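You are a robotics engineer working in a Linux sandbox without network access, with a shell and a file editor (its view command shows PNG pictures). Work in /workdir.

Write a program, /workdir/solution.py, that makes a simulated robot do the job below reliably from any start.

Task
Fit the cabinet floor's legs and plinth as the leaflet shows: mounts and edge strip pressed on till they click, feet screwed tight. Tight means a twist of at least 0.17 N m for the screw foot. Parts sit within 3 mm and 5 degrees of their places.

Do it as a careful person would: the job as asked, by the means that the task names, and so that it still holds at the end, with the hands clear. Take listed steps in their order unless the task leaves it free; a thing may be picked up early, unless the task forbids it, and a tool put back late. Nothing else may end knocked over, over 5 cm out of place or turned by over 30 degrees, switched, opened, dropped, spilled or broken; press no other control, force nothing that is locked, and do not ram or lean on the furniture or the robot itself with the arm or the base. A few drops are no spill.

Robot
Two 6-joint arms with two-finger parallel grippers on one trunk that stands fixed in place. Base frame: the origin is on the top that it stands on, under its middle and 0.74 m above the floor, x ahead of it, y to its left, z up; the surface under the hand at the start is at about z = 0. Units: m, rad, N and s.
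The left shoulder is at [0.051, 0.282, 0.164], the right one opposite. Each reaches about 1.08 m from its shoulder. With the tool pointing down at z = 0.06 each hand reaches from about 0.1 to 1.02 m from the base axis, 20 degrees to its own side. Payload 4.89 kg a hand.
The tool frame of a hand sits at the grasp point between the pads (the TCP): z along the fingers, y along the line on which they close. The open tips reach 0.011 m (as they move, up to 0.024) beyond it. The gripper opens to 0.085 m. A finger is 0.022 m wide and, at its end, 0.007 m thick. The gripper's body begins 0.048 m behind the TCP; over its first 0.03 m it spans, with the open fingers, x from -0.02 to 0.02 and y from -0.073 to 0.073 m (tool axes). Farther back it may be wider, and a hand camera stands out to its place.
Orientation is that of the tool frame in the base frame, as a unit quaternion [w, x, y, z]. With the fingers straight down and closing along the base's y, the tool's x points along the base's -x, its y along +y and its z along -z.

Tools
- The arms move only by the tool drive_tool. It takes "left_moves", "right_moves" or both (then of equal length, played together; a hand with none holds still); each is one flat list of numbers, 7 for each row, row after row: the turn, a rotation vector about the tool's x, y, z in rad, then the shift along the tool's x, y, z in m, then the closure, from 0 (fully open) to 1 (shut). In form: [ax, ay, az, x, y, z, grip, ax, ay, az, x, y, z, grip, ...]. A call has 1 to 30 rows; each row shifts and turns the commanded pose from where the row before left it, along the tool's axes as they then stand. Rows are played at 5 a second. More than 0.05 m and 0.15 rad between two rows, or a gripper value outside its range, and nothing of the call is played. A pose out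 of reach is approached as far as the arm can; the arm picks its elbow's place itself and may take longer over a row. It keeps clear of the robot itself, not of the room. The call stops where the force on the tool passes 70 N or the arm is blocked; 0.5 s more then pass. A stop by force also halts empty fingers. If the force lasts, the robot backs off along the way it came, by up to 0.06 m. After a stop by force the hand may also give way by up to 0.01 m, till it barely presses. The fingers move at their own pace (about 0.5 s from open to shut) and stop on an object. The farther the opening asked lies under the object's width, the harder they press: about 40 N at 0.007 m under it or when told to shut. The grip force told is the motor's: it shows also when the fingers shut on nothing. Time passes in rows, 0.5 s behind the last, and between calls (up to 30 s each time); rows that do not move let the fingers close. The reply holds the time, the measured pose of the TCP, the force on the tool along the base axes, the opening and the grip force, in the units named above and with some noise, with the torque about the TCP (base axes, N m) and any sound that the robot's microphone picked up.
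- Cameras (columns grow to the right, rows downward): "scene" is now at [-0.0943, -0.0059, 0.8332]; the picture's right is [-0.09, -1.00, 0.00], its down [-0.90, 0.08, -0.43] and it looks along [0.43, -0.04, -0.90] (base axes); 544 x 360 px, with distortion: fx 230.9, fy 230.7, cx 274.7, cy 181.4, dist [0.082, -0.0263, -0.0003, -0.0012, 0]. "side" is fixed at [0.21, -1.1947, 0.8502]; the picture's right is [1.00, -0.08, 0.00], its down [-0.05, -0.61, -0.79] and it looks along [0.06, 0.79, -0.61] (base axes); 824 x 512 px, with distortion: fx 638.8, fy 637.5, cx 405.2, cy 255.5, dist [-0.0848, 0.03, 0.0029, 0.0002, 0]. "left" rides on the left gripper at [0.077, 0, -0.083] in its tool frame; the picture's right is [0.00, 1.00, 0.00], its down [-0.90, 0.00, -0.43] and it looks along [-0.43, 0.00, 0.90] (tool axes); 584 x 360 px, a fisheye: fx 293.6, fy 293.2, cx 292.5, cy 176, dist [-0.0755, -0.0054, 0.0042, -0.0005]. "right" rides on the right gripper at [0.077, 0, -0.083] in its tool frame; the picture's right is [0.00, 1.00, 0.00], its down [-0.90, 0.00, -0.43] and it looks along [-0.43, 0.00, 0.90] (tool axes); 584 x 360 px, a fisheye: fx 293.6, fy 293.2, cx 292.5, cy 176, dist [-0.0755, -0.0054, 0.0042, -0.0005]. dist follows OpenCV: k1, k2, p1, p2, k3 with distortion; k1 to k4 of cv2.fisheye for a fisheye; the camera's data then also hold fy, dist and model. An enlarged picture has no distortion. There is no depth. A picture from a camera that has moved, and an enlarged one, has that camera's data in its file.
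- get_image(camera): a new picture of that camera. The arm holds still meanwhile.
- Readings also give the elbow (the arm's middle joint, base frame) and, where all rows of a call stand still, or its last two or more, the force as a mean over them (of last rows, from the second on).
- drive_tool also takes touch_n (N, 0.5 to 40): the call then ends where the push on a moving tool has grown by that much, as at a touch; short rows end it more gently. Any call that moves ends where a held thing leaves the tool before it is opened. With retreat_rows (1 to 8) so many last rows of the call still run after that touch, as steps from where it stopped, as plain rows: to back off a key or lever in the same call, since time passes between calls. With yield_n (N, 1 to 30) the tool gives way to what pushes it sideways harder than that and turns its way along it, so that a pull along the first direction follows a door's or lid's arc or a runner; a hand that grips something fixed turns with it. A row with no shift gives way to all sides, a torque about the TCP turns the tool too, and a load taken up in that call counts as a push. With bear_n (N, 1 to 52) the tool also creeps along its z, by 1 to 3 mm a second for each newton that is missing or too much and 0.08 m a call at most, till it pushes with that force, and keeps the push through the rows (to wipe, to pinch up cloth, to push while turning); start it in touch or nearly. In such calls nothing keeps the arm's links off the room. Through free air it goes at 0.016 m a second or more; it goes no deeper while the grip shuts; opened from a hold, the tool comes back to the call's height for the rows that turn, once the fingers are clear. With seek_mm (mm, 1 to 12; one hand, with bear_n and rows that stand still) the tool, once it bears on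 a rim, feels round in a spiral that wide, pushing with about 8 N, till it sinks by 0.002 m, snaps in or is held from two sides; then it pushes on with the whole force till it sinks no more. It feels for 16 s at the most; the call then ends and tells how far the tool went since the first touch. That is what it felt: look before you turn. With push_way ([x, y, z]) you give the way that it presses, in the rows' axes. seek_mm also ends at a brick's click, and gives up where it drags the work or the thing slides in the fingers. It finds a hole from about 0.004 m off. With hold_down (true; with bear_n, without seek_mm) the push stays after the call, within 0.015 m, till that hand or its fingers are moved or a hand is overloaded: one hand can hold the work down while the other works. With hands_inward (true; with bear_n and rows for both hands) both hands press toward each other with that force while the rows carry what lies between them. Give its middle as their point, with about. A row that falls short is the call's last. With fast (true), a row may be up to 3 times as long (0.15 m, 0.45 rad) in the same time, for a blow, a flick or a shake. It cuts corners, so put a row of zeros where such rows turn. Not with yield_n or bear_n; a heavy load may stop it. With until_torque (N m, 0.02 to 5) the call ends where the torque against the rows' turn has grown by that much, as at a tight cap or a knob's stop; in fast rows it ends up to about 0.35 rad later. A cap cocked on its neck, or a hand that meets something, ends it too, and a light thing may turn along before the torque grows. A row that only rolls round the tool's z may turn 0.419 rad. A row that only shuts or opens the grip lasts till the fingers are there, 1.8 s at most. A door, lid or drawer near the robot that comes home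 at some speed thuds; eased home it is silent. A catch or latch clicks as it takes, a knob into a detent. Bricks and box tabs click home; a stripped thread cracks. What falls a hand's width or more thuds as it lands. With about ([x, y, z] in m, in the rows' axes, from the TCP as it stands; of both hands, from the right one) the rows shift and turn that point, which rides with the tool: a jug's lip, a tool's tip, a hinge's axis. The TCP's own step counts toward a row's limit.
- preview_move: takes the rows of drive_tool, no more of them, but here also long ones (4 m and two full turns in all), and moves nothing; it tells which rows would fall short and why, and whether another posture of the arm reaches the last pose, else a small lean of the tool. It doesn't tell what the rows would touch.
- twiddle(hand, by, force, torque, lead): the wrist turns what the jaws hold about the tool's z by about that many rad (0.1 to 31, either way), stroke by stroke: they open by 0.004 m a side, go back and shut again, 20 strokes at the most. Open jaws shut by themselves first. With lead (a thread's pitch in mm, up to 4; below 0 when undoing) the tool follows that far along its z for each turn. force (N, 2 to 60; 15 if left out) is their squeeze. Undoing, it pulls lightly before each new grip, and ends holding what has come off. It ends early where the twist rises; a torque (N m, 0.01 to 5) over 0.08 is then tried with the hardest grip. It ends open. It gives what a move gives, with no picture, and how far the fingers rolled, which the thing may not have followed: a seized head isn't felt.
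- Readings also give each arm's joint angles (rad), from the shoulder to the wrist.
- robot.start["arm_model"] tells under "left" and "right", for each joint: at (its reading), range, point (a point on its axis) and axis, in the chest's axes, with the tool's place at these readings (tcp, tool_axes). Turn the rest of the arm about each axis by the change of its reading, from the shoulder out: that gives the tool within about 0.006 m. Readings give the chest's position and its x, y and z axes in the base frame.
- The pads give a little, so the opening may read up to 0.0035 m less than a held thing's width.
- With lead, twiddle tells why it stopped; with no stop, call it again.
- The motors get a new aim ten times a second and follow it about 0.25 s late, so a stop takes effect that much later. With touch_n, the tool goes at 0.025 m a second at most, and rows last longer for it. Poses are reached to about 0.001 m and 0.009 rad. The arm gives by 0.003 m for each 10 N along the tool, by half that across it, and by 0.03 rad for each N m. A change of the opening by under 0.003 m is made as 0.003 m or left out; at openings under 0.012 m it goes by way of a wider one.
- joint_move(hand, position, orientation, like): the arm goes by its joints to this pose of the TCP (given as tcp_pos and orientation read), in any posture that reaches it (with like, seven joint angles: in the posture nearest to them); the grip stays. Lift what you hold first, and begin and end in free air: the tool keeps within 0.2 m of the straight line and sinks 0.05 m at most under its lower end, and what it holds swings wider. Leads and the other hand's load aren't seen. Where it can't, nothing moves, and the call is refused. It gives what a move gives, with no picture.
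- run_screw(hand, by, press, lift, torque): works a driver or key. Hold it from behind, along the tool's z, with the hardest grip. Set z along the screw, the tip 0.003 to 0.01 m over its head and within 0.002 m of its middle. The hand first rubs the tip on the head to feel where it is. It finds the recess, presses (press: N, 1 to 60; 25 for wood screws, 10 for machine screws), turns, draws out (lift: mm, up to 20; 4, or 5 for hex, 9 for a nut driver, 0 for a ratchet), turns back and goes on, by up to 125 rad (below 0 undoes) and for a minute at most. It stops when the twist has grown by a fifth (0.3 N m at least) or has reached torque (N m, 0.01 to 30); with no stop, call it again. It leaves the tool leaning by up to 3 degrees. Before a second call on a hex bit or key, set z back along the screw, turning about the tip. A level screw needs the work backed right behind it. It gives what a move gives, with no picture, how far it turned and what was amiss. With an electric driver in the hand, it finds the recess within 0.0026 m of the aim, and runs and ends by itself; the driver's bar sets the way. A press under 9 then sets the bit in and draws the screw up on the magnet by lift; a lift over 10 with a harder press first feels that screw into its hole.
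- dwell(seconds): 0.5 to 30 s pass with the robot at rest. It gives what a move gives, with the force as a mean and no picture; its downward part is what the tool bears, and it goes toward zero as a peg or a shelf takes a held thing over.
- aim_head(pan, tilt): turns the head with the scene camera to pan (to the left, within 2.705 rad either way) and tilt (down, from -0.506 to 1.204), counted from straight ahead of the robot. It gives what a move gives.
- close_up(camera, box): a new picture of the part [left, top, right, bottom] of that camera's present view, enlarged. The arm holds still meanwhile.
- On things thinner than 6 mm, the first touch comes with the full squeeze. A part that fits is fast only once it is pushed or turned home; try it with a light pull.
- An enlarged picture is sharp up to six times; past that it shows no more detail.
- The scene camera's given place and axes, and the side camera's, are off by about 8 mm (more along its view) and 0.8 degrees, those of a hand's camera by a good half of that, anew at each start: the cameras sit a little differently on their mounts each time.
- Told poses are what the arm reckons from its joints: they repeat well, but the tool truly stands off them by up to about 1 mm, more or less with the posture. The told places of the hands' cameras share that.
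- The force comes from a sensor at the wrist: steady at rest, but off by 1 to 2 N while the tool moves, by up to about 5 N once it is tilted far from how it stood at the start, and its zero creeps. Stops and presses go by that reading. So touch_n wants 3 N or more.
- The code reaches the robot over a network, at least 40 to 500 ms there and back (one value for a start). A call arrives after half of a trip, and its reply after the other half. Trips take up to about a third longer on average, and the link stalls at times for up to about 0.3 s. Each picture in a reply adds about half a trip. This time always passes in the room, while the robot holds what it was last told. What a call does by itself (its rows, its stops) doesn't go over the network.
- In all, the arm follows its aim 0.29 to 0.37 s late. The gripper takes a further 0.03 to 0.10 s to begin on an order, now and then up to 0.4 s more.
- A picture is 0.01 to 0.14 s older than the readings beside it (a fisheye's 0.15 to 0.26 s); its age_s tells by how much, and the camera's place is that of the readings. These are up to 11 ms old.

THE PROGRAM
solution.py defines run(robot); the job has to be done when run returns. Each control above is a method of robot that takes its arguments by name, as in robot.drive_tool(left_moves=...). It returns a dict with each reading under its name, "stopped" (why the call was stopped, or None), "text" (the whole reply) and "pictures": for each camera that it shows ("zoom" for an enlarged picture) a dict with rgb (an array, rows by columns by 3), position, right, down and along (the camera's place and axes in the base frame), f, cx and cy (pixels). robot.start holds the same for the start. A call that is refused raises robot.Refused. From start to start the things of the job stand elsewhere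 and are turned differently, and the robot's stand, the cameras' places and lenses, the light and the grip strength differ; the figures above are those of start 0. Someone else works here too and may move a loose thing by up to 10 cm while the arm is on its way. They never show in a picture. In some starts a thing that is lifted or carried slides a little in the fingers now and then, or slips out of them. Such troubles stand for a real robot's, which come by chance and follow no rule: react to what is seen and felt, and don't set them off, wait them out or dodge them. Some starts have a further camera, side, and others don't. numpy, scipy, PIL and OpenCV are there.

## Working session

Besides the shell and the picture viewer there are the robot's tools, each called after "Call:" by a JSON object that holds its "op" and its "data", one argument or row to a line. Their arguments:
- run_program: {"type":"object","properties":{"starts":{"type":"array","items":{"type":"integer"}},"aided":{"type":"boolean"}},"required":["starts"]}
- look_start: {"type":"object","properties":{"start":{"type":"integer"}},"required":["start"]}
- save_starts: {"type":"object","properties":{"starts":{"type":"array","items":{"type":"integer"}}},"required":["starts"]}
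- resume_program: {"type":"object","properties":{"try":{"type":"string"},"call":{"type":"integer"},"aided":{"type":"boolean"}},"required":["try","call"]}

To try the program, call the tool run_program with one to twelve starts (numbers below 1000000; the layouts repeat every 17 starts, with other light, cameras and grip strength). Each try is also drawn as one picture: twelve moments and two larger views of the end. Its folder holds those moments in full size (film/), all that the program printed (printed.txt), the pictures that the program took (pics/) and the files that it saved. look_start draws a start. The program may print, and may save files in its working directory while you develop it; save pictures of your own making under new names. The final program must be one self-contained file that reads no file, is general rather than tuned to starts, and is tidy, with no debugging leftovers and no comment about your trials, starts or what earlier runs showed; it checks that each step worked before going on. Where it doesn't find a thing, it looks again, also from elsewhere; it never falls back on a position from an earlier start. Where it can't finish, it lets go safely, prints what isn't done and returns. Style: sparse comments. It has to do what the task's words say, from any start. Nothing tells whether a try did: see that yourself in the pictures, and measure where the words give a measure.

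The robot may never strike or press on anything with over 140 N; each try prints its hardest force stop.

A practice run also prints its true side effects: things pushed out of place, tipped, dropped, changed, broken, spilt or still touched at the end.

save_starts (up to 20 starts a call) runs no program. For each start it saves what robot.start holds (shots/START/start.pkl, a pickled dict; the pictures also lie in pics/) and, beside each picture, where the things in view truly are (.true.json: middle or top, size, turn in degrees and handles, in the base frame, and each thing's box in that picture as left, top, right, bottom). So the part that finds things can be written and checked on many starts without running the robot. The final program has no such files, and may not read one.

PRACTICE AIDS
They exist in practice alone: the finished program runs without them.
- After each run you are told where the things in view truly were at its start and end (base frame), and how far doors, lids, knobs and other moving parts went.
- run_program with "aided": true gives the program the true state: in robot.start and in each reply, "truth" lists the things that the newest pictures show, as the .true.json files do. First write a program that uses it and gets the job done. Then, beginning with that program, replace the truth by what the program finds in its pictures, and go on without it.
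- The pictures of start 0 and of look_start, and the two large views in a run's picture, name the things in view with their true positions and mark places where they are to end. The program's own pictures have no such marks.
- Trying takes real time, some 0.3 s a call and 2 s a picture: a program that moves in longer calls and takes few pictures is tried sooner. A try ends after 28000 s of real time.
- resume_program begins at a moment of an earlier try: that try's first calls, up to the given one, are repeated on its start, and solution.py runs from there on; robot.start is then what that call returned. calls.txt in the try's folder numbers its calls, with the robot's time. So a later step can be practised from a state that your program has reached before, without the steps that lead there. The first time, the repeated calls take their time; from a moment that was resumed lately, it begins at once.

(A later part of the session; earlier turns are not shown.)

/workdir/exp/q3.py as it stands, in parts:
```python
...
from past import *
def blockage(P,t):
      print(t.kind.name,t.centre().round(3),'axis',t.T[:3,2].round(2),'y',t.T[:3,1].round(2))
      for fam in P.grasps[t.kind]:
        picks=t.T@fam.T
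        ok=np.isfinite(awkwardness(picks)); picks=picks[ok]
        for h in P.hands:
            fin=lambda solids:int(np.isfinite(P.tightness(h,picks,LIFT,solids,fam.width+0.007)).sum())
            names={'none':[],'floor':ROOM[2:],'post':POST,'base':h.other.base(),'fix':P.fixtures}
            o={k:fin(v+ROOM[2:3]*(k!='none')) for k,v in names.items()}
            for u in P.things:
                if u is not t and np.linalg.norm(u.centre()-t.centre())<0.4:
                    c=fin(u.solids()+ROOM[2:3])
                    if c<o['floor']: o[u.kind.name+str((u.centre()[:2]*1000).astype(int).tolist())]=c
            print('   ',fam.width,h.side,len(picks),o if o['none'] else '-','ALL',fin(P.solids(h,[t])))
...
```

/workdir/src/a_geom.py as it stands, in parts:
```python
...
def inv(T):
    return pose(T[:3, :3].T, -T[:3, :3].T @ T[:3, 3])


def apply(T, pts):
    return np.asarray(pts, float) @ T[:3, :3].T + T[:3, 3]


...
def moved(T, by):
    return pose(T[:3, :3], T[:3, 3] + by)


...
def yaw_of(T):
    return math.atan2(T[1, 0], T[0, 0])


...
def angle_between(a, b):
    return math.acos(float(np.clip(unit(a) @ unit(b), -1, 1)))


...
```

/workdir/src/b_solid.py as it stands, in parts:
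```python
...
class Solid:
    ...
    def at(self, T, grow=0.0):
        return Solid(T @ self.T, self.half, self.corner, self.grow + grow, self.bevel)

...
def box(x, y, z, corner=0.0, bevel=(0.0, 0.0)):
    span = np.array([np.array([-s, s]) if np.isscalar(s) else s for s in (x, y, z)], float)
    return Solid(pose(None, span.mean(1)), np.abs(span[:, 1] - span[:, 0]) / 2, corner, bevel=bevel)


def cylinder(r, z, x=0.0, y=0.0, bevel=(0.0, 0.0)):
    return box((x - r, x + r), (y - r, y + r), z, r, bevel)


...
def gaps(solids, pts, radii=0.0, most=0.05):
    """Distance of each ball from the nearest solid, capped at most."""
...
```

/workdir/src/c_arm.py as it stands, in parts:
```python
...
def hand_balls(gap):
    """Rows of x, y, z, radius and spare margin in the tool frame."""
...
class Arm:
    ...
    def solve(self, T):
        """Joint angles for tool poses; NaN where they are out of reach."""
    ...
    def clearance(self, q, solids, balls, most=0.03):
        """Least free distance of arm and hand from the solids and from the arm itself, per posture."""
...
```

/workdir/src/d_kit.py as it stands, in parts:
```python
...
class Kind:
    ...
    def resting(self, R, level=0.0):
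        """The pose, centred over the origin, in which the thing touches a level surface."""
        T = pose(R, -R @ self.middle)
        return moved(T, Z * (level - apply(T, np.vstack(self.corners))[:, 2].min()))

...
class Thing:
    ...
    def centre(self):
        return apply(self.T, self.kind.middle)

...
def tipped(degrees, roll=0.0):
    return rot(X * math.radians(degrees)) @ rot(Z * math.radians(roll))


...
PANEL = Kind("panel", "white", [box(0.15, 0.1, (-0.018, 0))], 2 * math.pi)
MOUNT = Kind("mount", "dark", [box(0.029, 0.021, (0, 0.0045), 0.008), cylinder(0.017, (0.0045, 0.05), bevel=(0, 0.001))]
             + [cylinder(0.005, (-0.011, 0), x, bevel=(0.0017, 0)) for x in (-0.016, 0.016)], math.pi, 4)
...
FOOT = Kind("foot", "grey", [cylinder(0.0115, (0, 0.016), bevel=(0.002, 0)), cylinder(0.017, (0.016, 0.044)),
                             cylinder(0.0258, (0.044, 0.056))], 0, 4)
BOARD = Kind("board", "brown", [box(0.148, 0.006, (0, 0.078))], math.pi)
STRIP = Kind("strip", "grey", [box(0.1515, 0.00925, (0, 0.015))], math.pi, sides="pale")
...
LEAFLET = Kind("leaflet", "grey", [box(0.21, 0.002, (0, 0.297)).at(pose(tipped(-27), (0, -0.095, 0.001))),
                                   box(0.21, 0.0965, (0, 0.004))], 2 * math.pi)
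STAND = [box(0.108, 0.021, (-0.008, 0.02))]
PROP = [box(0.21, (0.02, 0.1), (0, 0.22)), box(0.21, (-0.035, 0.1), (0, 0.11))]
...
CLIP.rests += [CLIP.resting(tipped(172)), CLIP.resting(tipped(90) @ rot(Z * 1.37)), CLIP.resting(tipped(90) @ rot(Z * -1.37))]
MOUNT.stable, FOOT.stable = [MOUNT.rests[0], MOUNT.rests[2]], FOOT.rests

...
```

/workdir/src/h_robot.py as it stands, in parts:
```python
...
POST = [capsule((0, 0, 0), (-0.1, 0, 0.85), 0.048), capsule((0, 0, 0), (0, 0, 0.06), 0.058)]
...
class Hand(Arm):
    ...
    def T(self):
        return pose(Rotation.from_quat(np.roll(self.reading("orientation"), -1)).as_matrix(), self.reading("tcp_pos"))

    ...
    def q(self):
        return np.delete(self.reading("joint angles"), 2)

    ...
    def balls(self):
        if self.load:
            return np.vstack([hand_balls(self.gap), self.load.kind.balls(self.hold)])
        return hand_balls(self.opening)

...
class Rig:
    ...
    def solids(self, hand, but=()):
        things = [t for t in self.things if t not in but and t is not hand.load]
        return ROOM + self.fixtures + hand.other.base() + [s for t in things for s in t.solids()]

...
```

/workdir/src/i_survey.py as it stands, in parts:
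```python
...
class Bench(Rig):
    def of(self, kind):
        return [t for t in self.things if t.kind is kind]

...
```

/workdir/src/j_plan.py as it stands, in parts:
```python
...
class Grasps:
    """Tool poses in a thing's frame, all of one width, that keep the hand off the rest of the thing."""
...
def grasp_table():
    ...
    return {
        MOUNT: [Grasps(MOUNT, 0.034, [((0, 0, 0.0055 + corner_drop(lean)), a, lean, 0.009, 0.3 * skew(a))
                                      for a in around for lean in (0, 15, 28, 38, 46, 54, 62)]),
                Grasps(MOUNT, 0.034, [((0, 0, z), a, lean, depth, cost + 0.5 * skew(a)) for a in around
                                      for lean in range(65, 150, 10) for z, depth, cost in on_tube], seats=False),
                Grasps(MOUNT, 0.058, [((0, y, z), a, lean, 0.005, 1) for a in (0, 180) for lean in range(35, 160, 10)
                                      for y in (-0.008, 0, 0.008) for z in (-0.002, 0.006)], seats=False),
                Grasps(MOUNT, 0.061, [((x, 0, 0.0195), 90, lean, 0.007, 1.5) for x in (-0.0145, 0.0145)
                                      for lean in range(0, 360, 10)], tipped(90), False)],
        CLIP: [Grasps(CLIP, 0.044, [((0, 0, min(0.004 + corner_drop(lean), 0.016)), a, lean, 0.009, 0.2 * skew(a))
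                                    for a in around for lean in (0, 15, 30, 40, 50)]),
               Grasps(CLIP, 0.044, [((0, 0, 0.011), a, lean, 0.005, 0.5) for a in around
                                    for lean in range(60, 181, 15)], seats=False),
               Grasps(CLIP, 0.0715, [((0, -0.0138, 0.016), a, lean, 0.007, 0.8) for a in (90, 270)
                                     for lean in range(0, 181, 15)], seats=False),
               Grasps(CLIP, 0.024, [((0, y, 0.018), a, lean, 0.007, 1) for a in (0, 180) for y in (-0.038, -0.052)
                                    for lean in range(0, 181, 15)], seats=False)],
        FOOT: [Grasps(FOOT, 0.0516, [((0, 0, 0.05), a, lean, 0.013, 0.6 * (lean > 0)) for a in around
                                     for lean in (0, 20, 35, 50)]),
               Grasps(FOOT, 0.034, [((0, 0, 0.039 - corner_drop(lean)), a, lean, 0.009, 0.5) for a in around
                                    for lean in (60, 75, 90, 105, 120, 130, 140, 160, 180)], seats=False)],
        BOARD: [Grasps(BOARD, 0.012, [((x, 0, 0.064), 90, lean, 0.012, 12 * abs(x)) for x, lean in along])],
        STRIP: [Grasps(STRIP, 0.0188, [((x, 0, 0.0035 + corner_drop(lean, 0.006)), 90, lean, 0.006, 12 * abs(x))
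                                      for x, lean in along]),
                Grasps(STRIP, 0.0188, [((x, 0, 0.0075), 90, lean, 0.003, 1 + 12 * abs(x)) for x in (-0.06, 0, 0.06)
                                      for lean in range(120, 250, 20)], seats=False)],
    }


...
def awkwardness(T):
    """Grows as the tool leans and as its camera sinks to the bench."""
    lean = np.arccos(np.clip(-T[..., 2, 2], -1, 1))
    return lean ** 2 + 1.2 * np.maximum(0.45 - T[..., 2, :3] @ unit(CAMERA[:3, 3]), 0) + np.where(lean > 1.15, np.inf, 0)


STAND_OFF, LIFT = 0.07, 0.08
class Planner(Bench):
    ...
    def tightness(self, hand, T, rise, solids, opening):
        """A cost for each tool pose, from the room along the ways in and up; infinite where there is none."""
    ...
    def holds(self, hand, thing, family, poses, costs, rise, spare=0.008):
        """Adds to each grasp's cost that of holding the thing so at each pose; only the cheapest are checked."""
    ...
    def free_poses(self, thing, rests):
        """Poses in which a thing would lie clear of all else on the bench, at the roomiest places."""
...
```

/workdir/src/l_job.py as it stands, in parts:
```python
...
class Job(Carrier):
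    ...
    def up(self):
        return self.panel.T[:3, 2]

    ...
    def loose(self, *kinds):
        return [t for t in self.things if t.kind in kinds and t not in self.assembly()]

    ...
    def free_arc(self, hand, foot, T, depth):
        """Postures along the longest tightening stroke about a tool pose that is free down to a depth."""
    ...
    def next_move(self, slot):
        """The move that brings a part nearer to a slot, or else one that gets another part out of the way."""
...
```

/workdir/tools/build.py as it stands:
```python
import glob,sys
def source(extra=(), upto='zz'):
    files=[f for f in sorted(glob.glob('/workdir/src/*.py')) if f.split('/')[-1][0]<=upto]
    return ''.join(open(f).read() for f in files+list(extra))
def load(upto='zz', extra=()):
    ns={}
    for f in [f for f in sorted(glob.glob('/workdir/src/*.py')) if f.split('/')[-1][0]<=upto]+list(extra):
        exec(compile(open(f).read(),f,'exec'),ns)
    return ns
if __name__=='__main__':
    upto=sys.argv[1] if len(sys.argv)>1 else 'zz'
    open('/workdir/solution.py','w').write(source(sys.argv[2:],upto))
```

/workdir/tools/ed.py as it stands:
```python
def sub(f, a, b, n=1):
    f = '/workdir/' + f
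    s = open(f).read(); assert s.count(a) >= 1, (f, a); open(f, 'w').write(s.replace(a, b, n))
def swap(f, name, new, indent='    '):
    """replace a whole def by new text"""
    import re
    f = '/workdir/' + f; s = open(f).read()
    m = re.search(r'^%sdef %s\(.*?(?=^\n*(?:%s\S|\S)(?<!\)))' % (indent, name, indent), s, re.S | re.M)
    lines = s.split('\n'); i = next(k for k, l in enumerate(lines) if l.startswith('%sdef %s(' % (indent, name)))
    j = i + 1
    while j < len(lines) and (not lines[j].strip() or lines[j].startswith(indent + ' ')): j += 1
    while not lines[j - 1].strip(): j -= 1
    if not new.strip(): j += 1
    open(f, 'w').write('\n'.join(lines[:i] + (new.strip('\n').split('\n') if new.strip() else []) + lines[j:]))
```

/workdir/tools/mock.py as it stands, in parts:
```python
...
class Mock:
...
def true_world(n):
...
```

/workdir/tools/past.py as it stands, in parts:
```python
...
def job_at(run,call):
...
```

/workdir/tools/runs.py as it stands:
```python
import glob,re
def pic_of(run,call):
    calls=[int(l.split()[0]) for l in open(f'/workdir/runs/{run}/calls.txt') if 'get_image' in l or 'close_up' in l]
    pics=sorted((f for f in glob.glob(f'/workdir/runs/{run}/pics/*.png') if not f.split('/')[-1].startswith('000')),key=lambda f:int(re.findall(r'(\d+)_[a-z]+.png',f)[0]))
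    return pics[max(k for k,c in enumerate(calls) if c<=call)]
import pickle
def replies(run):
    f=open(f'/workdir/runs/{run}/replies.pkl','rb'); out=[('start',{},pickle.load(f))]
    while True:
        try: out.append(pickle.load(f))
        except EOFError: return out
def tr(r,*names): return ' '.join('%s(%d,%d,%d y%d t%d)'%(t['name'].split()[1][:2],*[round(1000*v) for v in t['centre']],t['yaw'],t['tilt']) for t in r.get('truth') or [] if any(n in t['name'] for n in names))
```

```bash
cd /workdir && cat > exp/q4.py <<'EOF'
import sys,time; sys.path.insert(0,'/workdir/tools')
from past import *
ln = lambda T: round(math.degrees(angle_between(T[:3, 2], -Z)))
def test(P,t,name,kind,w,specs,axes=np.eye(3),but=()):
    good=[]
    for h in P.hands:
        fams=[Grasps(kind,w,specs,axes)]
        fam=fams[0]; picks=t.T@fam.T; lean=np.arccos(-picks[:,2,2]); ok=lean<1.4
        c=np.full(len(picks),np.inf); c[ok]=P.tightness(h,picks[ok],LIFT,P.solids(h,[t,*but]),w+0.007)
        k=np.flatnonzero(np.isfinite(c)); k=k[np.argsort(c[k])]
        print(name,h.side,len(picks),'ok',len(k),[(specs[int(fam.cost[i])][:4],ln(picks[i]),round(3/c[i],1),round(math.degrees(h.solve(picks[i])[0,0]))) for i in k[:4]])
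num=lambda specs:[(*s,i) for i,s in enumerate(specs)]
s=job_at('031_start7',157); m=s.loose(MOUNT)[0]; m.T=pickle.load(open('/workdir/exp/m7.pkl','rb'))
for but in (),s.of(STRIP):
    print('without',[t.kind.name for t in but])
    test(s,m,'ends',MOUNT,0.058,num([((0,y,z),a,lean,d) for a in (0,180) for lean in range(35,181,5) for y in (-0.016,-0.012,0,0.012,0.016) for z in (-0.002,0.002,0.006) for d in (0.003,0.005)]),but=but)
    test(s,m,'tube',MOUNT,0.034,num([((0,0,z),a,lean,d) for a in range(0,360,5) for lean in range(65,150,5) for z in (0.034,0.043,0.05) for d in (0.004,)]),but=but)
    test(s,m,'peg',MOUNT,0.010,num([((x,0,-0.007),a,lean,d) for x in (-0.016,0.016) for a in range(0,360,10) for lean in range(100,181,10) for d in (0.003,)]),but=but)
    test(s,m,'pegs',MOUNT,0.042,num([((0,0,-0.007),a,lean,d) for a in (0,180) for lean in range(100,181,5) for d in (0.003,)]),but=but)
    test(s,m,'plate',MOUNT,0.0045,num([((x,-y*0+0.00225,y),90,lean,0.003) for x in (-0.023,0.023) for y in (-0.015,0.015) for lean in range(0,360,10)]),tipped(90),but=but)
s=job_at('031_start12',384); m=s.loose(FOOT)[0]
test(s,m,'head',FOOT,0.0516,num([((0,0,0.05),a,lean,d) for a in range(0,360,5) for lean in range(20,80,4) for d in (0.008,)]))
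EOF
OMP_NUM_THREADS=1 python exp/q4.py | cut -c1-260
```

```text
without []
ends left 3600 ok 0 []
ends right 3600 ok 4 [(((0, -0.016, -0.002), 0, 130, 0.003), 29, np.float64(2.5), -28), (((0, -0.016, -0.002), 0, 130, 0.003), 29, np.float64(2.5), -28), (((0, -0.016, -0.002), 0, 135, 0.003), 32, np.float64(1.7), -24), (((0, -0.016, -0.002), 0, 135, 0.003), 3
tube left 5568 ok 0 []
tube right 5568 ok 0 []
peg left 432 ok 30 [(((0.016, 0, -0.007), 10, 160, 0.003), 50, np.float64(12.0), 54), (((0.016, 0, -0.007), 0, 160, 0.003), 51, np.float64(12.0), 54), (((0.016, 0, -0.007), 350, 160, 0.003), 53, np.float64(12.0), 54), (((0.016, 0, -0.007), 20, 160, 0.003), 49,
peg right 432 ok 34 [(((0.016, 0, -0.007), 10, 160, 0.003), 50, np.float64(12.0), -2), (((0.016, 0, -0.007), 0, 160, 0.003), 51, np.float64(12.0), -4), (((0.016, 0, -0.007), 350, 160, 0.003), 53, np.float64(12.0), -6), (((0.016, 0, -0.007), 20, 160, 0.003), 49
pegs left 24 ok 3 [(((0, 0, -0.007), 0, 170, 0.003), 60, np.float64(2.0), 52), (((0, 0, -0.007), 0, 165, 0.003), 55, np.float64(1.7), 53), (((0, 0, -0.007), 0, 165, 0.003), 55, np.float64(1.7), 53)]
pegs right 24 ok 3 [(((0, 0, -0.007), 0, 170, 0.003), 60, np.float64(2.0), -1), (((0, 0, -0.007), 0, 165, 0.003), 55, np.float64(1.7), -3), (((0, 0, -0.007), 0, 165, 0.003), 55, np.float64(1.7), -3)]
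plate left 0 ok 0 []
plate right 0 ok 0 []
without ['strip']
ends left 3600 ok 0 []
ends right 3600 ok 4 [(((0, -0.016, -0.002), 0, 130, 0.003), 29, np.float64(2.5), -28), (((0, -0.016, -0.002), 0, 130, 0.003), 29, np.float64(2.5), -28), (((0, -0.016, -0.002), 0, 135, 0.003), 32, np.float64(1.7), -24), (((0, -0.016, -0.002), 0, 135, 0.003), 3
tube left 5568 ok 1 [(((0, 0, 0.05), 40, 135, 0.004), 26, np.float64(3.2), 64)]
tube right 5568 ok 0 []
peg left 432 ok 31 [(((0.016, 0, -0.007), 10, 160, 0.003), 50, np.float64(12.0), 54), (((0.016, 0, -0.007), 0, 160, 0.003), 51, np.float64(12.0), 54), (((0.016, 0, -0.007), 350, 160, 0.003), 53, np.float64(12.0), 54), (((0.016, 0, -0.007), 20, 160, 0.003), 49,
peg right 432 ok 38 [(((0.016, 0, -0.007), 10, 160, 0.003), 50, np.float64(12.0), -2), (((0.016, 0, -0.007), 0, 160, 0.003), 51, np.float64(12.0), -4), (((0.016, 0, -0.007), 330, 160, 0.003), 59, np.float64(12.0), -8), (((0.016, 0, -0.007), 20, 160, 0.003), 49
pegs left 24 ok 3 [(((0, 0, -0.007), 0, 170, 0.003), 60, np.float64(2.0), 52), (((0, 0, -0.007), 0, 165, 0.003), 55, np.float64(1.7), 53), (((0, 0, -0.007), 0, 165, 0.003), 55, np.float64(1.7), 53)]
pegs right 24 ok 3 [(((0, 0, -0.007), 0, 170, 0.003), 60, np.float64(2.0), -1), (((0, 0, -0.007), 0, 165, 0.003), 55, np.float64(1.7), -3), (((0, 0, -0.007), 0, 165, 0.003), 55, np.float64(1.7), -3)]
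plate left 0 ok 0 []
plate right 0 ok 0 []
head left 2160 ok 26 [(((0, 0, 0.05), 85, 44, 0.008), 44, np.float64(12.0), -41), (((0, 0, 0.05), 90, 44, 0.008), 44, np.float64(12.0), -43), (((0, 0, 0.05), 90, 40, 0.008), 40, np.float64(12.0), -46), (((0, 0, 0.05), 90, 40, 0.008), 40, np.float64(12.0), -46)
head right 2160 ok 4 [(((0, 0, 0.05), 80, 56, 0.008), 56, np.float64(7.2), 63), (((0, 0, 0.05), 80, 52, 0.008), 52, np.float64(4.0), 64), (((0, 0, 0.05), 85, 64, 0.008), 64, np.float64(3.8), 62), (((0, 0, 0.05), 75, 52, 0.008), 52, np.float64(2.4), 64)]
```

```bash
cd /workdir && cat > /tmp/e1.py <<'EOF'
import sys; sys.path.insert(0,'/workdir/tools')
from ed import *
f='src/j_plan.py'
sub(f,'''                                      for lean in range(0, 360, 10)], tipped(90), False)],''','''                                      for lean in range(0, 360, 10)], tipped(90), False),
                Grasps(MOUNT, 0.01, [((x, 0, -0.0065), a, lean, depth, 2 - 100 * depth) for x in (-0.016, 0.016)
                                     for a in around for lean in (150, 160, 170, 180) for depth in (0.0015, 0.003)],
                       seats=False)],''')
sub(f,"for lean in (0, 20, 35, 50)]),","for lean in (0, 15, 28, 36, 43, 50, 57, 64)]),")
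EOF
python /tmp/e1.py; cat tools/mock.py; ls exp; cat exp/p1.py
```

```text
"""Kinematic stand-in for the robot, with the things at their true places."""
import sys; sys.path[:0]=['/workdir/tools']
from dev import *
class Mock:
    def __init__(s,n):
        s.start=pickle.load(open(f'/workdir/shots/{n}/start.pkl','rb')); s.r=dict(s.start); s.A={k:Arm(k,s.start) for k in('left','right')}
        s.T={k:s.A[k].tool(np.delete(s.start[k+'_joint angles'],2)) for k in s.A}; s.r['stopped']=None
    def drive_tool(s,**kw):
        for k in s.A:
            rows=np.reshape(kw.get(k+'_moves',[]),(-1,7)); assert len(rows)<=30
            if not len(rows): continue
            for r in rows:
                assert (np.linalg.norm(r[:3])<=0.15 or (np.abs(r[[0,1,3,4,5]]).max()==0 and abs(r[2])<0.419)) and np.linalg.norm(r[3:6])<=0.05,r
                s.T[k]=s.T[k]@pose(rot(r[:3]),r[3:6]); s.r['time']+=0.2
            a=s.A[k]; lo,hi=a.low.copy(),a.high.copy(); a.low=lo-0.08; a.high=hi+0.08; q=a.solve(s.T[k])[0]; a.low,a.high=lo,hi; assert not np.isnan(q[0]); s.r['time']+=0.8
            s.r[k+'_joint angles']=np.insert(q,2,0); s.r[k+'_tcp_pos']=s.T[k][:3,3]; s.r[k+'_orientation']=np.roll(Rotation.from_matrix(s.T[k][:3,:3]).as_quat(),1); s.r[k+'_finger_gap']=FULL_GAP*(1-rows[-1,6])
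        return dict(s.r)
    def get_image(s,camera):
        p=dict(s.start['pictures'][camera]); C=s.T[camera]@CAMERA; p.update(position=C[:3,3],right=C[:3,0],down=C[:3,1],along=C[:3,2]); s.r['time']+=0.4
        return dict(stopped=None,pictures={camera:p})
def true_world(n):
    tr=truth(n); TH=true_things(tr); b=[t for t in TH if t.kind is BOARD][0]; y0=b.T[1,3]-0.21
    if n==6: x0=0.25
    else: x0=0.3
    TH+=[Thing(BLOCK,flat_pose(x0+0.0005,y0+s*0.3325,0,0)) for s in(1,-1)]
    for t in tr:
        for K in (LEAFLET,CARTON):
            if K.name in t['name'] and not any(u.kind is K for u in TH): TH.append(Thing(K,flat_pose(*t['centre'][:2],0,math.radians(t['yaw']))))
    return TH
E.npy
an2.py
an3.py
b1.py
b2.py
b3.py
b4.py
base0.py
blocks.pkl
brief.py
cal1.py
col.py
dbg.py
e1.py
e2.py
e3.py
e4.py
e5.py
e6.py
e7.py
e8.py
e9.py
e_board.py
e_latch.py
e_pop.py
e_snap.py
ecc.py
eyes.pkl
m7.pkl
meas.py
p1.py
p2.py
p3.py
pix.pkl
q1.py
q2.py
q3.py
q4.py
q5.py
q6.py
r1.py
r2.py
r3.py
r4.py
resume.txt
s1.py
s2.py
s3.py
smoke.py
t1.py
t2.py
t3.py
t4.py
t5.py
t6.py
t7.py
t8.py
t9.py
import sys; sys.path[:0]=['tools']
from mock import *
for n in map(int,sys.argv[1:]):
    P=Planner(Mock(n)); P.things=true_world(n); P.panel=P.of(PANEL)[0]; P.top=box((-0.15,0.8),(-0.8,0.8),1)
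    P.fixtures=[s.at(t.T) for kind, solids in ((BOARD, STAND), (LEAFLET, PROP)) for t in P.of(kind) for s in solids]
    o=[]; t0=time.time(); done=[]
    for kind,rels,spins,rise in ((MOUNT,[shift(x,y) for x,y in SEATS],2,0.09),(CLIP,[shift(x,y,0.0045) for x,y in SEATS[:2]],1,0.12),(FOOT,[shift(x,y,0.034) for x,y in SEATS],24,0.1),(BOARD,[shift(0,-0.0902,0.008)],2,0.1),(STRIP,[shift(0,-0.0902,0.0735)],2,0.08)):
        o.append('|'+kind.name[0])
        for rel in sorted(rels,key=lambda r:-min(np.linalg.norm((P.panel.T@r)[:2,3]-h.shoulder[:2]) for h in P.hands)):
            targets=[P.panel.T@rel@spin(2*math.pi*k/spins) for k in range(spins)]
            for tr in range(4):
                loose=[t for t in P.of(kind) if t not in done]
                try: m=P.plan(loose,targets,rise)
                except (NoWay,IndexError): o.append('FAIL(%s)'%[ (t.centre()*1000).astype(int).tolist() for t in loose]); break
                ln=lambda T:round(math.degrees(math.acos(min(1,-T[2,2]))))
                o.append(('' if m.final else 'D%d'%ln(-m.target))+m.hand.side[0]+'%.1f'%m.cost+('(%d,%d)'%(ln(m.thing.T@m.grasp),ln(m.target@m.grasp)) if ln(m.thing.T@m.grasp)+ln(m.target@m.grasp)>3 else '')+('n' if m.opening-m.width<0.01 else ''))
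                m.thing.T=m.target
                if m.final: done.append(m.thing); break
            else: o.append('LOOP')
    print(n,'%.0fs'%(time.time()-t0),' '.join(o),flush=True)
```

```bash
cd /workdir && cat > exp/p4.py <<'EOF'
import sys,glob; sys.path[:0]=['tools']
from mock import *
def world(n,seed):
    rng=np.random.default_rng(seed*100+n)
    for k in range(50):
        P=Job(Mock(n)); P.things=true_world(n); y0=P.of(BOARD)[0].T[1,3]-0.21
        d=np.r_[rng.uniform(-0.02,0.03),rng.uniform(-0.05,0.05),0]*(seed>0); mir=seed%2
        for t in P.things:
            t.T=moved(t.T,d)
            if mir: t.T=np.diag([1,-1,1,1])@t.T@np.diag([-1,1,1,1])
        y0=(y0+d[1])*(1-2*mir)
        P.panel=P.of(PANEL)[0]; P.top=box((-0.13,0.79),(y0-0.69,y0+0.69),1)
        P.fixtures=[s.at(t.T) for kind, solids in ((BOARD, STAND), (LEAFLET, PROP)) for t in P.of(kind) for s in solids]
        bases=[cylinder(0.078,(0,0.1),*h.shoulder[:2]) for h in P.hands]+POST
        if seed==0 or min(gaps(bases,t.kind.balls(t.T)[:,:3]).min() for t in P.things)>0.012: return P
ln=lambda T:round(math.degrees(math.acos(min(1,-T[2,2]))))
def play(P,verbose=False):
    o=[]
    for step in P.steps:
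        away = lambda slot: min(np.linalg.norm((P.panel.T @ slot.place)[:3, 3] - h.shoulder) for h in P.hands)
        o.append('|')
        for slot in sorted(step,key=away,reverse=True):
            for tr in range(7):
                if not P.loose(slot.kind): o.append('?'); break
                m=P.next_move(slot)
                if not m:
                    o.append('FAIL(%s %s)'%(slot.kind.name,[ (t.centre()*1000).astype(int).tolist() for t in P.loose(slot.kind)])); return o,slot
                o.append(('' if m.final else 'D')+(m.thing.kind.name[:2] if m.thing.kind is not slot.kind else '')+m.hand.side[0]+('%d'%(1000*m.width) if not m.final else '')+('!%d'%m.cost if m.cost>5 else ''))
                m.thing.T=m.target
                if m.final:
                    slot.part=m.thing; slot.place=inv(P.panel.T)@m.target; slot.done=True
                    if slot.kind is FOOT:
                        g=P.grasps[FOOT][0].T[0]; arc=max(len(P.free_arc(h,m.thing,m.thing.T@g,0.015)) for h in P.hands)
                        deep=max(len(P.free_arc(h,m.thing,m.thing.T@g,0.04)) for h in P.hands)
                        if arc<25 or deep<3: o.append('arc%d/%d'%(arc,deep))
                    break
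            else: o.append('LOOP'); return o,slot
    return o,None
if __name__=='__main__':
    for seed in map(int,sys.argv[1].split(',')):
        for n in (map(int,sys.argv[2:]) if sys.argv[2:] else range(17)):
            t0=time.time(); P=world(n,seed)
            if P: print(seed,n,' '.join(play(P)[0]),'%.0fs'%(time.time()-t0),flush=True)
EOF
export OMP_NUM_THREADS=1; python - <<'EOF'
import pickle,glob,numpy as np
for r in sorted(glob.glob('/workdir/runs/031_*'))[:12]:
    ck=pickle.load(open(sorted(glob.glob(r+'/ck_*'))[0],'rb')); T,half=ck['top'][:2]; b=[t for t in ck['things'] if t[0]=='BOARD'][0]
    print(r[-8:],(T[:2,3]-half[:2]).round(2),(T[:2,3]+half[:2]).round(2),round(b[1][1,3]-0.21,2),end='; ')
EOF
(timeout 570 python exp/p4.py 0,2 > /tmp/p4a.txt 2>&1 &) ; timeout 570 python exp/p4.py 1,3 > /tmp/p4b.txt 2>&1; sleep 5; cat /tmp/p4a.txt /tmp/p4b.txt | cut -c1-200
```

```text
_start12 [-0.08 -0.5 ] [0.78 0.8 ] 0.15; _start13 [-0.08 -0.68] [0.78 0.6 ] -0.05; _start14 [-0.08 -0.74] [0.78 0.55] -0.1; _start15 [-0.08 -0.5 ] [0.74 0.8 ] 0.15; _start16 [-0.08 -0.6 ] [0.78 0.7 ] 0.05; 1_start2 [-0.08 -0.5 ] [0.78 0.8 ] 0.15; 1_start3 [-0.08 -0.78] [0.78 0.5 ] -0.15; 1_start5 [-0.08 -0.6 ] [0.78 0.7 ] 0.05; 1_start6 [-0.14 -0.74] [0.74 0.55] -0.27; 1_start7 [-0.08 -0.8 ] [0.78 0.5 ] -0.15; 1_start8 [-0.08 -0.7 ] [0.78 0.6 ] -0.05; 1_start9 [-0.08 -0.64] [0.78 0.64] 0.0; 0 0 | l r Dl58!6 l Dl34 l | r l | l l r r | l | l 9s
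0 1 | l Dl34 l Dr34 r Dr58!22 Dr34 r | r l | l r r Dr34!26 Dr34!23 r | l | l 13s
0 2 | r Dl34 l r Dr34 r | r l | l r r r | r | r 9s
0 3 | l Dl58 l Dl34 l Dr34 l | r l | l r r r | l | l 10s
0 4 | l Dl34 l Dl34 l Dr58!23 Dr34 r | r r | r l r l | l | r 12s
0 5 | l Dr34 r Dr34 l Dl34 l | l l | r r r l | l | r 11s
0 6 | Dr34 r Dl34 l Dr34 r Dl34 l | l r | r r l Dr34!23 r | l | l 11s
0 7 | Dr34 r Dr34 r l Dr58!22 Dr34 r | l r | l r l l | l | l 14s
0 8 | l Dr34 r Dl34 l Dl34 l | r l | l r l r | l | r 13s
0 9 | l r Dl58!5 l Dl34 l | l Dr71 l | l r l Dl34!26 Dl34!22 r | l | r 12s
0 10 | l Dr34 r Dl34 l Dr34 r | l r | l r l r | l | l 10s
0 11 | l Dr34 r l Dl34!5 l | l r | r l r l | r | Dr18 r 9s
0 12 | l Dr34 r Dl34 l Dr34 r | l r | l r r l | l | r 11s
0 13 | l l Dr34 r Dr34 r | r r | l r l Dl34!22 l | l | r 10s
0 14 | l l Dr34 r Dr34 r | l r | r l r Dr34!26 Dr34!22 r | l | l 8s
0 15 | l Dr34 r Dr58!5 l Dr58!5 r | r Dl71 r | r l r l | l | r 11s
0 16 | r r l Dl34 l | r l | l l r l | l | r 8s
2 0 | r l Dr58!5 l Dl34 l | r l | l l r r | l | l 8s
2 1 | l Dr34 r Dr34 r Dr34!22 Dr34 r | r l | l r r Dr34!26 Dr34!23 r | l | l 13s
2 2 | r Dl34 l r Dr34 r | r Dl44 r | l r r r | r | r 11s
2 3 | l r Dl58 l Dr34 l | l r | l r r r | l | l 9s
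2 4 | l Dl34 l Dl34 l Dr58!23 Dr34 r | r r | r l r r | l | r 12s
2 5 | l Dr34 r Dr34 r Dl34 l | l l | r r r l | l | r 13s
2 6 | Dr34 r Dl34 l Dr34 r Dl34 l | l r | l r l Dr34!22 r | l | l 12s
2 7 | Dr34 r Dr34 r Dl34 l Dr58!22 Dr34 r | l r | l r l l | l | l 15s
2 8 | l l Dr34 r Dl34 l | r l | l l r r | l | r 11s
2 9 | l r Dl58!5 l Dl34 l | l Dr71 l | l r l Dl34!26 Dl34!22 r | l | r 12s
2 10 | l Dr34 r Dl34 l Dr34 r | l r | l r l r | l | l 12s
2 11 | r Dr34 r l Dl58!6 l | l r | r l r l | r | Dr18 r 11s
2 12 | l Dr34 r Dr34 r Dr34 r | l r | l r r l | l | r 13s
2 13 | l Dr34 r Dr34 r Dr34 r | r r | l l l Dl34!22 l | l | r 13s
2 14 | l l Dr34 r Dr34 r | l r | r l r Dr34!26 Dr34!26 Dr34!26 Dr34!26 Dr34!26 Dr34!26 Dr34!26 LOOP 16s
2 15 | l Dr34 r Dr34 r Dl58!5 r | r l | r r l l | r | r 12s
1 0 | l l Dl58!5 r Dr34 r | l r | r r l l | r | l 9s
1 1 | r Dr34 l Dl34 r Dl34!22 Dl34 l | l l | l l l Dl34!26 Dl34!26 Dr34!22 l | l | r 14s
1 2 | r Dr34 r Dr34 r Dr34!24 Dr34 l | r Dr44 l | r r r r | l | r 13s
1 3 | r l Dl58 l Dl34 l | l l | l l l l | l | l 9s
1 4 | r l Dr34 r Dl34!5 l | l l | l l r r | l | l 9s
1 5 | r Dl34 l Dr34 r Dl34!9 Dl34 r | r r | l r l r | l | l 13s
1 6 | Dl34 l Dr34 l Dl34 l Dl34 l | l l | l l r Dl34!21 l | l | r 11s
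1 7 | Dl34 l Dl34 l Dr34 r Dl58!22 Dl34 r | l l | l l r l | l | l 14s
1 8 | r r Dl34 l Dr34 r | l r | r r l l | r | l 11s
1 9 | r r Dr58!5 r Dr34 r | r Dl71 r | r l l Dr34!26 Dr34!22 r | r | l 12s
1 10 | l Dl34 l Dr34 l Dl34 l | l l | l l l l | l | l 10s
1 11 | r Dl34 l r Dr34!5 l | r l | l l r r | r | l 9s
1 12 | r Dr34 r Dl34 r Dl34 r | r l | r r r r | r | r 13s
1 13 | r r Dl34 l Dr34 r | l l | r l r FAIL(foot [[161, 514, 20]]) 10s
1 14 | l r Dl34 l Dl34 l | l l | l r l Dl34!26 Dr34!22 r | l | r 10s
1 15 | r Dl34 r Dl58!5 r Dl58!5 r | r r | r r r r | r | r 10s
1 16 | l r l Dr34 r | r l | r l r r | r | r 7s
3 0 | l l Dl58!5 r Dr34 r | l r | r l l l | r | l 8s
3 1 | r Dr34 l Dl34 r Dl58!22 Dl34 l | l l | l l l Dl34!23 l | r | r 10s
3 2 | r Dr34 r Dr34 r Dr34 l | r r | r r r l | l | r 12s
3 3 | r Dl58 l Dl34 l Dl34 l | l l | l l l l | l | l 10s
3 4 | r l Dl34 r Dl58!8 Dr34 r | l l | l r l r | l | l 10s
3 5 | r Dl34 l Dl34 r Dr34 r | r r | l r l r | r | l 12s
3 6 | Dr34 r Dr34 l Dl34 l Dr34 l | l l | l l r Dl34!23 r | l | r 11s
3 7 | Dl34 l Dl34 l Dr34 r Dl58!22 Dl34 r | l l | r l r l | l | l 15s
3 8 | r r Dl34 l Dr34 r | l r | l r r l | r | l 11s
3 9 | r Dr58!5 r Dl34 l Dr34 r | r Dl71 r | r l l Dr34!26 Dr34!22 l | r | l 14s
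3 10 | l Dl34 l Dr34 l Dr34 l | l l | l r l l | l | l 12s
3 11 | r Dl34 l r Dr58!6 l | r l | l l r r | r | Dr18 r 11s
3 12 | r Dr34 r Dr34 r Dl34 r | r l | r r r r | r | r 13s
3 13 | r r Dl34 l Dr34 r | l l | r l r Dr34!22 r | l | l 12s
3 14 | l r Dl34 l Dl34 l | l l | l r l Dl34!26 Dr34!22 r | l | l 10s
3 15 | r Dl34 r Dl58!5 r Dl58!5 r | r r | r r r r | r | r 11s
3 16 | r r r Dl34 l | r l | r l r r | r | r 8s
```

```bash
cd /workdir && grep -n -E "SETBACK|next_move" runs/031_start9/log.txt | cut -c1-150 | tail -n +6 | head -50
```

```text
78:  353 #150 next_move left mount (286.4,437.5,18.7) cost 5.9 w58 lean 10,53 detour to (520.0,490.3,11.1) 
85:  386 #163 next_move left mount (520.5,479.5,27.2) cost 1.5 w34 lean 17,14 FINAL to (152.0,-111.9,21.2) 
106:  449 #196 next_move left clip (461.1,331.8,14.3) cost 1.7 w44 lean 0,1 FINAL to (169.9,98.2,25.3) 
125:  504 #222 next_move NONE 
129:  515 #226 next_move left clip (407.2,-276.2,14.4) cost 3.8 w71 lean 0,0 detour to (426.8,28.3,0.0) 
136:  546 #240 next_move left clip (419.9,40.8,15.5) cost 1.5 w44 lean 0,2 FINAL to (151.2,-111.1,24.9) 
152:  587 #260 next_move left foot (607.1,336.6,28.7) cost 1.0 w51 lean 0,2 FINAL to (272.4,89.1,57.9) 
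185:  709 #311 next_move right foot (249.0,-491.2,27.7) cost 1.9 w51 lean 20,19 FINAL to (254.5,-119.7,55.1) 
244:  918 #401 next_move right foot (410.8,-368.2,20.1) cost 2.6 w51 lean 52,21 FINAL to (168.8,97.3,54.4) 
312: 1162 #508 next_move left foot (359.9,523.3,27.5) cost 26.6 w34 lean 0,0 detour to (420.0,-80.0,56.0) 
319: 1194 #522 next_move left foot (419.2,-81.3,27.5) cost 26.5 w34 lean 1,0 detour to (420.0,-80.0,56.0) 
326: 1218 #535 next_move left foot (418.3,-81.0,27.4) cost 26.5 w34 lean 1,0 detour to (420.0,-80.0,56.0) 
333: 1243 #548 next_move left foot (419.4,-81.3,25.8) cost 26.5 w34 lean 2,0 detour to (420.0,-80.0,56.0) 
340: 1268 #561 next_move left foot (418.6,-79.3,28.0) cost 26.5 w34 lean 0,0 detour to (420.0,-80.0,56.0) 
347: 1294 #575 next_move left foot (418.7,-82.3,27.4) cost 26.4 w34 lean 1,0 detour to (420.0,-80.0,56.0) 
354: 1319 #588 next_move left foot (418.6,-81.1,27.3) cost 26.5 w34 lean 1,0 detour to (420.0,-80.0,56.0) 
361: 1343 #601 next_move left foot (418.6,-80.8,27.4) cost 26.5 w34 lean 1,0 detour to (420.0,-80.0,56.0) 
368: 1368 #614 next_move left foot (420.8,-80.8,28.2) cost 26.5 w34 lean 0,0 detour to (420.0,-80.0,56.0) 
375: 1392 #627 next_move left foot (419.2,-82.0,27.3) cost 26.5 w34 lean 1,0 detour to (420.0,-80.0,56.0) 
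```

```bash
cd /workdir && cat > /tmp/e1.py <<'EOF'
import sys; sys.path.insert(0,'/workdir/tools')
from ed import *
f='src/j_plan.py'
sub(f,"for lean in (60, 75, 90, 105, 120, 130, 140, 160, 180)], seats=False)],","for lean in (*range(60, 130, 9), 131, 134, 137, 160, 180)], seats=False)],")
EOF
python /tmp/e1.py; export OMP_NUM_THREADS=1; (timeout 570 python exp/p4.py 0,1,2,3,4,5 1 9 14 13 6 > /tmp/p4a.txt 2>&1 &) ; timeout 570 python exp/p4.py 4,5 0 2 3 4 5 7 8 10 11 12 15 16 > /tmp/p4b.txt 2>&1; sleep 100; cat /tmp/p4a.txt | cut -d'|' -f1,4 ; grep -E "FAIL|LOOP|arc" /tmp/p4a.txt /tmp/p4b.txt | cut -c1-200
```

```text
0 1 | l r r Dr34!24 r 
0 9 | l r l Dl34!26 Dl34!22 r 
0 14 | r l r Dr34!26 Dr34!22 r 
0 13 | l r l Dl34!21 l 
0 6 | r r l Dr34!23 r 
1 1 | l l l Dl34!24 l 
1 9 | r l l Dr34!26 Dr34!22 r 
1 14 | l r l Dl34!26 Dr34!22 r 
1 13 | r l r Dr34!23 l 
1 6 | l l r Dl34!20 l 
2 1 | l r r Dr34!24 r 
2 9 | l r l Dl34!26 Dl34!22 r 
2 14 | r l r Dr34!26 Dr34!26 Dr34!26 Dr34!26 Dr34!26 Dr34!26 Dr34!26 LOOP 19s
2 13 | l l l Dl34!21 l 
2 6 | l r l Dr34!21 r 
3 1 | l l l Dl34!24 l 
3 9 | r l l Dr34!26 Dr34!22 l 
3 14 | l r l Dl34!26 Dr34!22 r 
3 13 | r l r Dr34!21 r 
3 6 | l l r Dl34!23 r 
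4 1 | l r r Dr34!24 r 
4 9 | l r r Dl34!26 Dl34!22 r 
4 14 | r l r Dr34!26 Dr34!26 Dr34!26 Dr34!26 Dr34!26 Dr34!26 Dr34!26 LOOP 14s
4 13 | l l l Dl34!24 l 
4 6 | r r l Dr34!21 r 
5 1 | l l l Dl34!24 l 
5 9 | r l r Dr34!26 Dr34!26 Dr34!26 Dr34!26 Dr34!26 Dr34!26 Dr34!26 LOOP 17s
5 14 | l r l Dl34!26 Dr34!22 r 
5 13 | r l r Dr34!22 Dr34!20 r 
5 6 | l l r Dl34!22 l 
/tmp/p4a.txt:2 14 | l l Dr34 r Dr34 r | l r | r l r Dr34!26 Dr34!26 Dr34!26 Dr34!26 Dr34!26 Dr34!26 Dr34!26 LOOP 19s
/tmp/p4a.txt:4 14 | l l Dr34 r Dr34 r | l r | r l r Dr34!26 Dr34!26 Dr34!26 Dr34!26 Dr34!26 Dr34!26 Dr34!26 LOOP 14s
/tmp/p4a.txt:5 9 | r Dr58!5 r Dl34 l Dl34 l | r Dl71 r | r l r Dr34!26 Dr34!26 Dr34!26 Dr34!26 Dr34!26 Dr34!26 Dr34!26 LOOP 17s
/tmp/p4b.txt:4 11 | l Dr34 r Dl34 l FAIL(mount [[261, 329, 45]]) 8s
```

```bash
cd /workdir && cat > exp/p5.py <<'EOF'
import sys; sys.path[:0]=['tools','exp']
from p4 import *
P=world(14,2); o,slot=play(P); t=P.loose(FOOT)[0]; print(t.centre(),t.T[2,2])
fam=P.grasps[FOOT][1]; print(len(fam.T), sorted(set(np.round(np.degrees(np.arccos(-fam.T[:,2,2]))).tolist())))
lean=np.round(np.degrees(np.arccos(-fam.T[:,2,2]))); up=(t.T@fam.T)[:,2,0]>0
poses=P.free_poses(t,[FOOT.rests[1]]); print(len(poses))
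for h in P.hands:
    c=P.holds(h,t,fam,[t.T],fam.cost,LIFT,0.007)[0]
    print(h.side,'pick',{(int(l),u):int(np.isfinite(c[(lean==l)&(up==u)]).sum()) for l in set(lean) for u in (True,False) if l>110})
    T=np.array(poses)[:,None]@fam.T; ok=np.isfinite(awkwardness(T))&np.isfinite(c)
    print({(int(l),u):int(ok[:,(lean==l)&(up==u)].sum()) for l in set(lean) for u in (True,False) if l>110})
    cc=np.full(ok.shape,np.inf); cc[ok]=P.tightness(h,T[ok],LIFT,P.solids(h,[t]),0.042)
    print({(int(l),u):int(np.isfinite(cc[:,(lean==l)&(up==u)]).sum()) for l in set(lean) for u in (True,False) if l>110})
EOF
OMP_NUM_THREADS=1 python exp/p5.py
```

```text
[ 0.64  -0.5    0.028] -1.0
864 [69.0, 78.0, 87.0, 96.0, 105.0, 114.0, 123.0, 131.0, 134.0, 137.0, 160.0, 180.0]
72
left pick {(160, True): 0, (160, False): 0, (131, True): 0, (131, False): 0, (134, True): 0, (134, False): 0, (137, True): 0, (137, False): 0, (114, True): 0, (114, False): 0, (180, True): 0, (180, False): 0, (123, True): 0, (123, False): 0}
{(160, True): 0, (160, False): 0, (131, True): 0, (131, False): 0, (134, True): 0, (134, False): 0, (137, True): 0, (137, False): 0, (114, True): 0, (114, False): 0, (180, True): 0, (180, False): 0, (123, True): 0, (123, False): 0}
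{(160, True): 0, (160, False): 0, (131, True): 0, (131, False): 0, (134, True): 0, (134, False): 0, (137, True): 0, (137, False): 0, (114, True): 0, (114, False): 0, (180, True): 0, (180, False): 0, (123, True): 0, (123, False): 0}
right pick {(160, True): 34, (160, False): 33, (131, True): 29, (131, False): 25, (134, True): 29, (134, False): 26, (137, True): 30, (137, False): 27, (114, True): 0, (114, False): 0, (180, True): 34, (180, False): 34, (123, True): 24, (123, False): 0}
{(160, True): 0, (160, False): 0, (131, True): 144, (131, False): 144, (134, True): 72, (134, False): 72, (137, True): 0, (137, False): 0, (114, True): 0, (114, False): 0, (180, True): 0, (180, False): 0, (123, True): 144, (123, False): 0}
{(160, True): 0, (160, False): 0, (131, True): 0, (131, False): 0, (134, True): 0, (134, False): 0, (137, True): 0, (137, False): 0, (114, True): 0, (114, False): 0, (180, True): 0, (180, False): 0, (123, True): 0, (123, False): 0}
```

```bash
cd /workdir && cat >> exp/p5.py <<'EOF'
h=P.hands[1]
for k in np.flatnonzero(ok.any(0)):
    Tk=T[:,k]; q=h.solve(Tk); B=hand_balls(0.042)
    pts=apply(Tk[0],B[:,:3]); low=pts[:,2]-B[:,3]-B[:,4]
    print(k,lean[k],up[k],'lean',ln(Tk[0]),'camup',Tk[0][2,0].round(2),'tcpz',Tk[0][2,3].round(3),'reach',(~np.isnan(q[:,0])).sum(),'low',low.min().round(4),B[low.argmin()].round(3),(h.clearance(q,[],B)>0.0015).sum())
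print(FOOT.rests[1].round(3))
EOF
OMP_NUM_THREADS=1 python exp/p5.py | tail -n +10
```

```text
494 131.0 False lean 62 camup 0.82 tcpz 0.026 reach 39 low -0.0025 [-0.01   0.027  0.021  0.001  0.   ] 35
495 131.0 True lean 62 camup -0.82 tcpz 0.026 reach 40 low -0.0246 [ 0.083  0.    -0.095  0.022  0.005] 37
496 134.0 False lean 65 camup 0.84 tcpz 0.025 reach 40 low -0.0024 [-0.01   0.027  0.021  0.001  0.   ] 33
497 134.0 True lean 65 camup -0.84 tcpz 0.025 reach 40 low -0.0313 [ 0.083  0.    -0.095  0.022  0.005] 33
517 123.0 True lean 59 camup -0.71 tcpz 0.026 reach 41 low -0.0098 [ 0.083  0.    -0.095  0.022  0.005] 38
518 131.0 False lean 65 camup 0.77 tcpz 0.025 reach 40 low -0.0057 [-0.01   0.027  0.021  0.001  0.   ] 35
519 131.0 True lean 65 camup -0.77 tcpz 0.025 reach 41 low -0.0266 [ 0.083  0.    -0.095  0.022  0.005] 36
541 123.0 True lean 64 camup -0.66 tcpz 0.025 reach 42 low -0.0142 [ 0.083  0.    -0.095  0.022  0.005] 38
[[ 1.     0.     0.     0.   ]
 [ 0.     0.309 -0.951  0.027]
 [ 0.     0.951  0.309  0.011]
 [ 0.     0.     0.     1.   ]]
```

```bash
cd /workdir && cat > /tmp/e1.py <<'EOF'
import sys; sys.path.insert(0,'/workdir/tools')
from ed import *
sub('src/d_kit.py',"MOUNT.stable, FOOT.stable = [MOUNT.rests[0], MOUNT.rests[2]], FOOT.rests","""MOUNT.stable = [MOUNT.rests[0], MOUNT.rests[2]]
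FOOT.stable = FOOT.rests + [FOOT.resting(tipped(72, roll)) for roll in range(30, 180, 30)]""")
EOF
python /tmp/e1.py; export OMP_NUM_THREADS=1; (timeout 570 python exp/p4.py 0,2,4,5 1 9 14 6 > /tmp/p4a.txt 2>&1 &) ; cat > exp/p5.py <<'EOF'
import sys; sys.path[:0]=['tools','exp']
from p4 import *
from q3 import blockage
import q3
P=world(int(sys.argv[1]),int(sys.argv[2])); o,slot=play(P); print(' '.join(o)); print('panel',P.panel.centre().round(3),round(math.degrees(yaw_of(P.panel.T))),'slot',(P.panel.T@slot.place)[:3,3].round(3))
for t in P.loose(slot.kind): blockage(P,t)
for t in P.things: print(t.kind.name[:2],(t.centre()*1000).astype(int).tolist(),end=' ')
EOF
python exp/p5.py 11 4; sleep 200; cat /tmp/p4a.txt | cut -d'|' -f1,4
```

```text
0 1 | l r r Dr34!22 r 
0 9 | l r l Dl34!22 r 
0 14 | r l r Dl34!22 l 
0 6 | r r l Dr34!23 r 
2 1 | l r r Dr34!22 r 
2 9 | l r l Dl34!22 r 
2 14 | r l r Dl34!22 l 
2 6 | l r l Dr34!21 r 
4 1 | l r r Dr34!22 r 
4 9 | l r r Dl34!22 r 
4 14 | r l r Dl34!22 l 
4 6 | r r l Dr34!21 r 
5 1 | l l l Dl34!24 l 
5 9 | r l r Dr34!22 r 
5 14 | l r l Dl34!26 Dr34!22 r 
5 6 | l l r Dl34!22 l Traceback (most recent call last):
  File "/workdir/exp/p5.py", line 5, in <module>
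    P=world(int(sys.argv[1]),int(sys.argv[2])); o,slot=play(P); print(' '.join(o)); print('panel',P.panel.centre().round(3),round(math.degrees(yaw_of(P.panel.T))),'slot',(P.panel.T@slot.place)[:3,3].round(3))
  File "/workdir/exp/p4.py", line 6, in world
    P=Job(Mock(n)); P.things=true_world(n); y0=P.of(BOARD)[0].T[1,3]-0.21
                             ~~~~~~~~~~^^^
  File "/workdir/tools/mock.py", line 22, in true_world
    tr=truth(n); TH=true_things(tr); b=[t for t in TH if t.kind is BOARD][0]; y0=b.T[1,3]-0.21
                                       ~~~~~~~~~~~~~~~~~~~~~~~~~~~~~~~~~~^^^
IndexError: list index out of range
```

```bash
cd /workdir && python - <<'EOF'
s=open('exp/q3.py').read(); b=s[s.index('def blockage'):s.index("if __name__")]
t=open('exp/p5.py').read().replace("from q3 import blockage\nimport q3\n",b); open('exp/p5.py','w').write(t)
EOF
OMP_NUM_THREADS=1 python exp/p5.py 11 4
```

```text
| l Dr34 r Dl34 l FAIL(mount [[261, 329, 45]])
panel [0.282 0.053 0.012] 9 slot [0.17  0.088 0.021]
mount [0.262 0.329 0.045] axis [ 0.   -0.07  1.  ] y [0.   1.   0.07]
    0.034 left 498 {'none': 220, 'floor': 218, 'post': 218, 'base': 218, 'fix': 218, 'board[325, 300]': 0, 'mount[377, 120]': 217, 'block[286, 422]': 217} ALL 0
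    0.034 right 498 {'none': 344, 'floor': 327, 'post': 220, 'base': 293, 'fix': 323, 'panel[281, 53]': 322, 'board[325, 300]': 6, 'mount[377, 120]': 326, 'mount[393, 18]': 315, 'mount[186, -14]': 321} ALL 0
    0.034 left 210 {'none': 35, 'floor': 35, 'post': 35, 'base': 35, 'fix': 35, 'board[325, 300]': 0} ALL 0
    0.034 right 210 {'none': 10, 'floor': 8, 'post': 8, 'base': 8, 'fix': 3, 'board[325, 300]': 0} ALL 0
    0.058 left 84 {'none': 24, 'floor': 18, 'post': 18, 'base': 18, 'fix': 3, 'board[325, 300]': 0, 'block[286, 422]': 16} ALL 0
    0.058 right 84 {'none': 36, 'floor': 27, 'post': 27, 'base': 27, 'fix': 5, 'panel[281, 53]': 24, 'board[325, 300]': 0, 'mount[393, 18]': 14, 'mount[186, -14]': 24, 'block[286, 422]': 25} ALL 0
    0.061 left 0 - ALL 0
    0.061 right 0 - ALL 0
    0.01 left 0 - ALL 0
    0.01 right 0 - ALL 0
pa [281, 53, 11] bo [325, 300, 47] mo [377, 120, 40] fo [340, -353, 28] mo [393, 18, 40] mo [186, -14, 40] fo [541, -179, 28] bl [286, 422, 12] bl [286, -242, 12] le [634, 94, 133] mo [261, 329, 45] fo [186, 465, 28] st [210, -109, 8] fo [387, 515, 28] cl [537, 396, 15] cl [483, -275, 15] 
```

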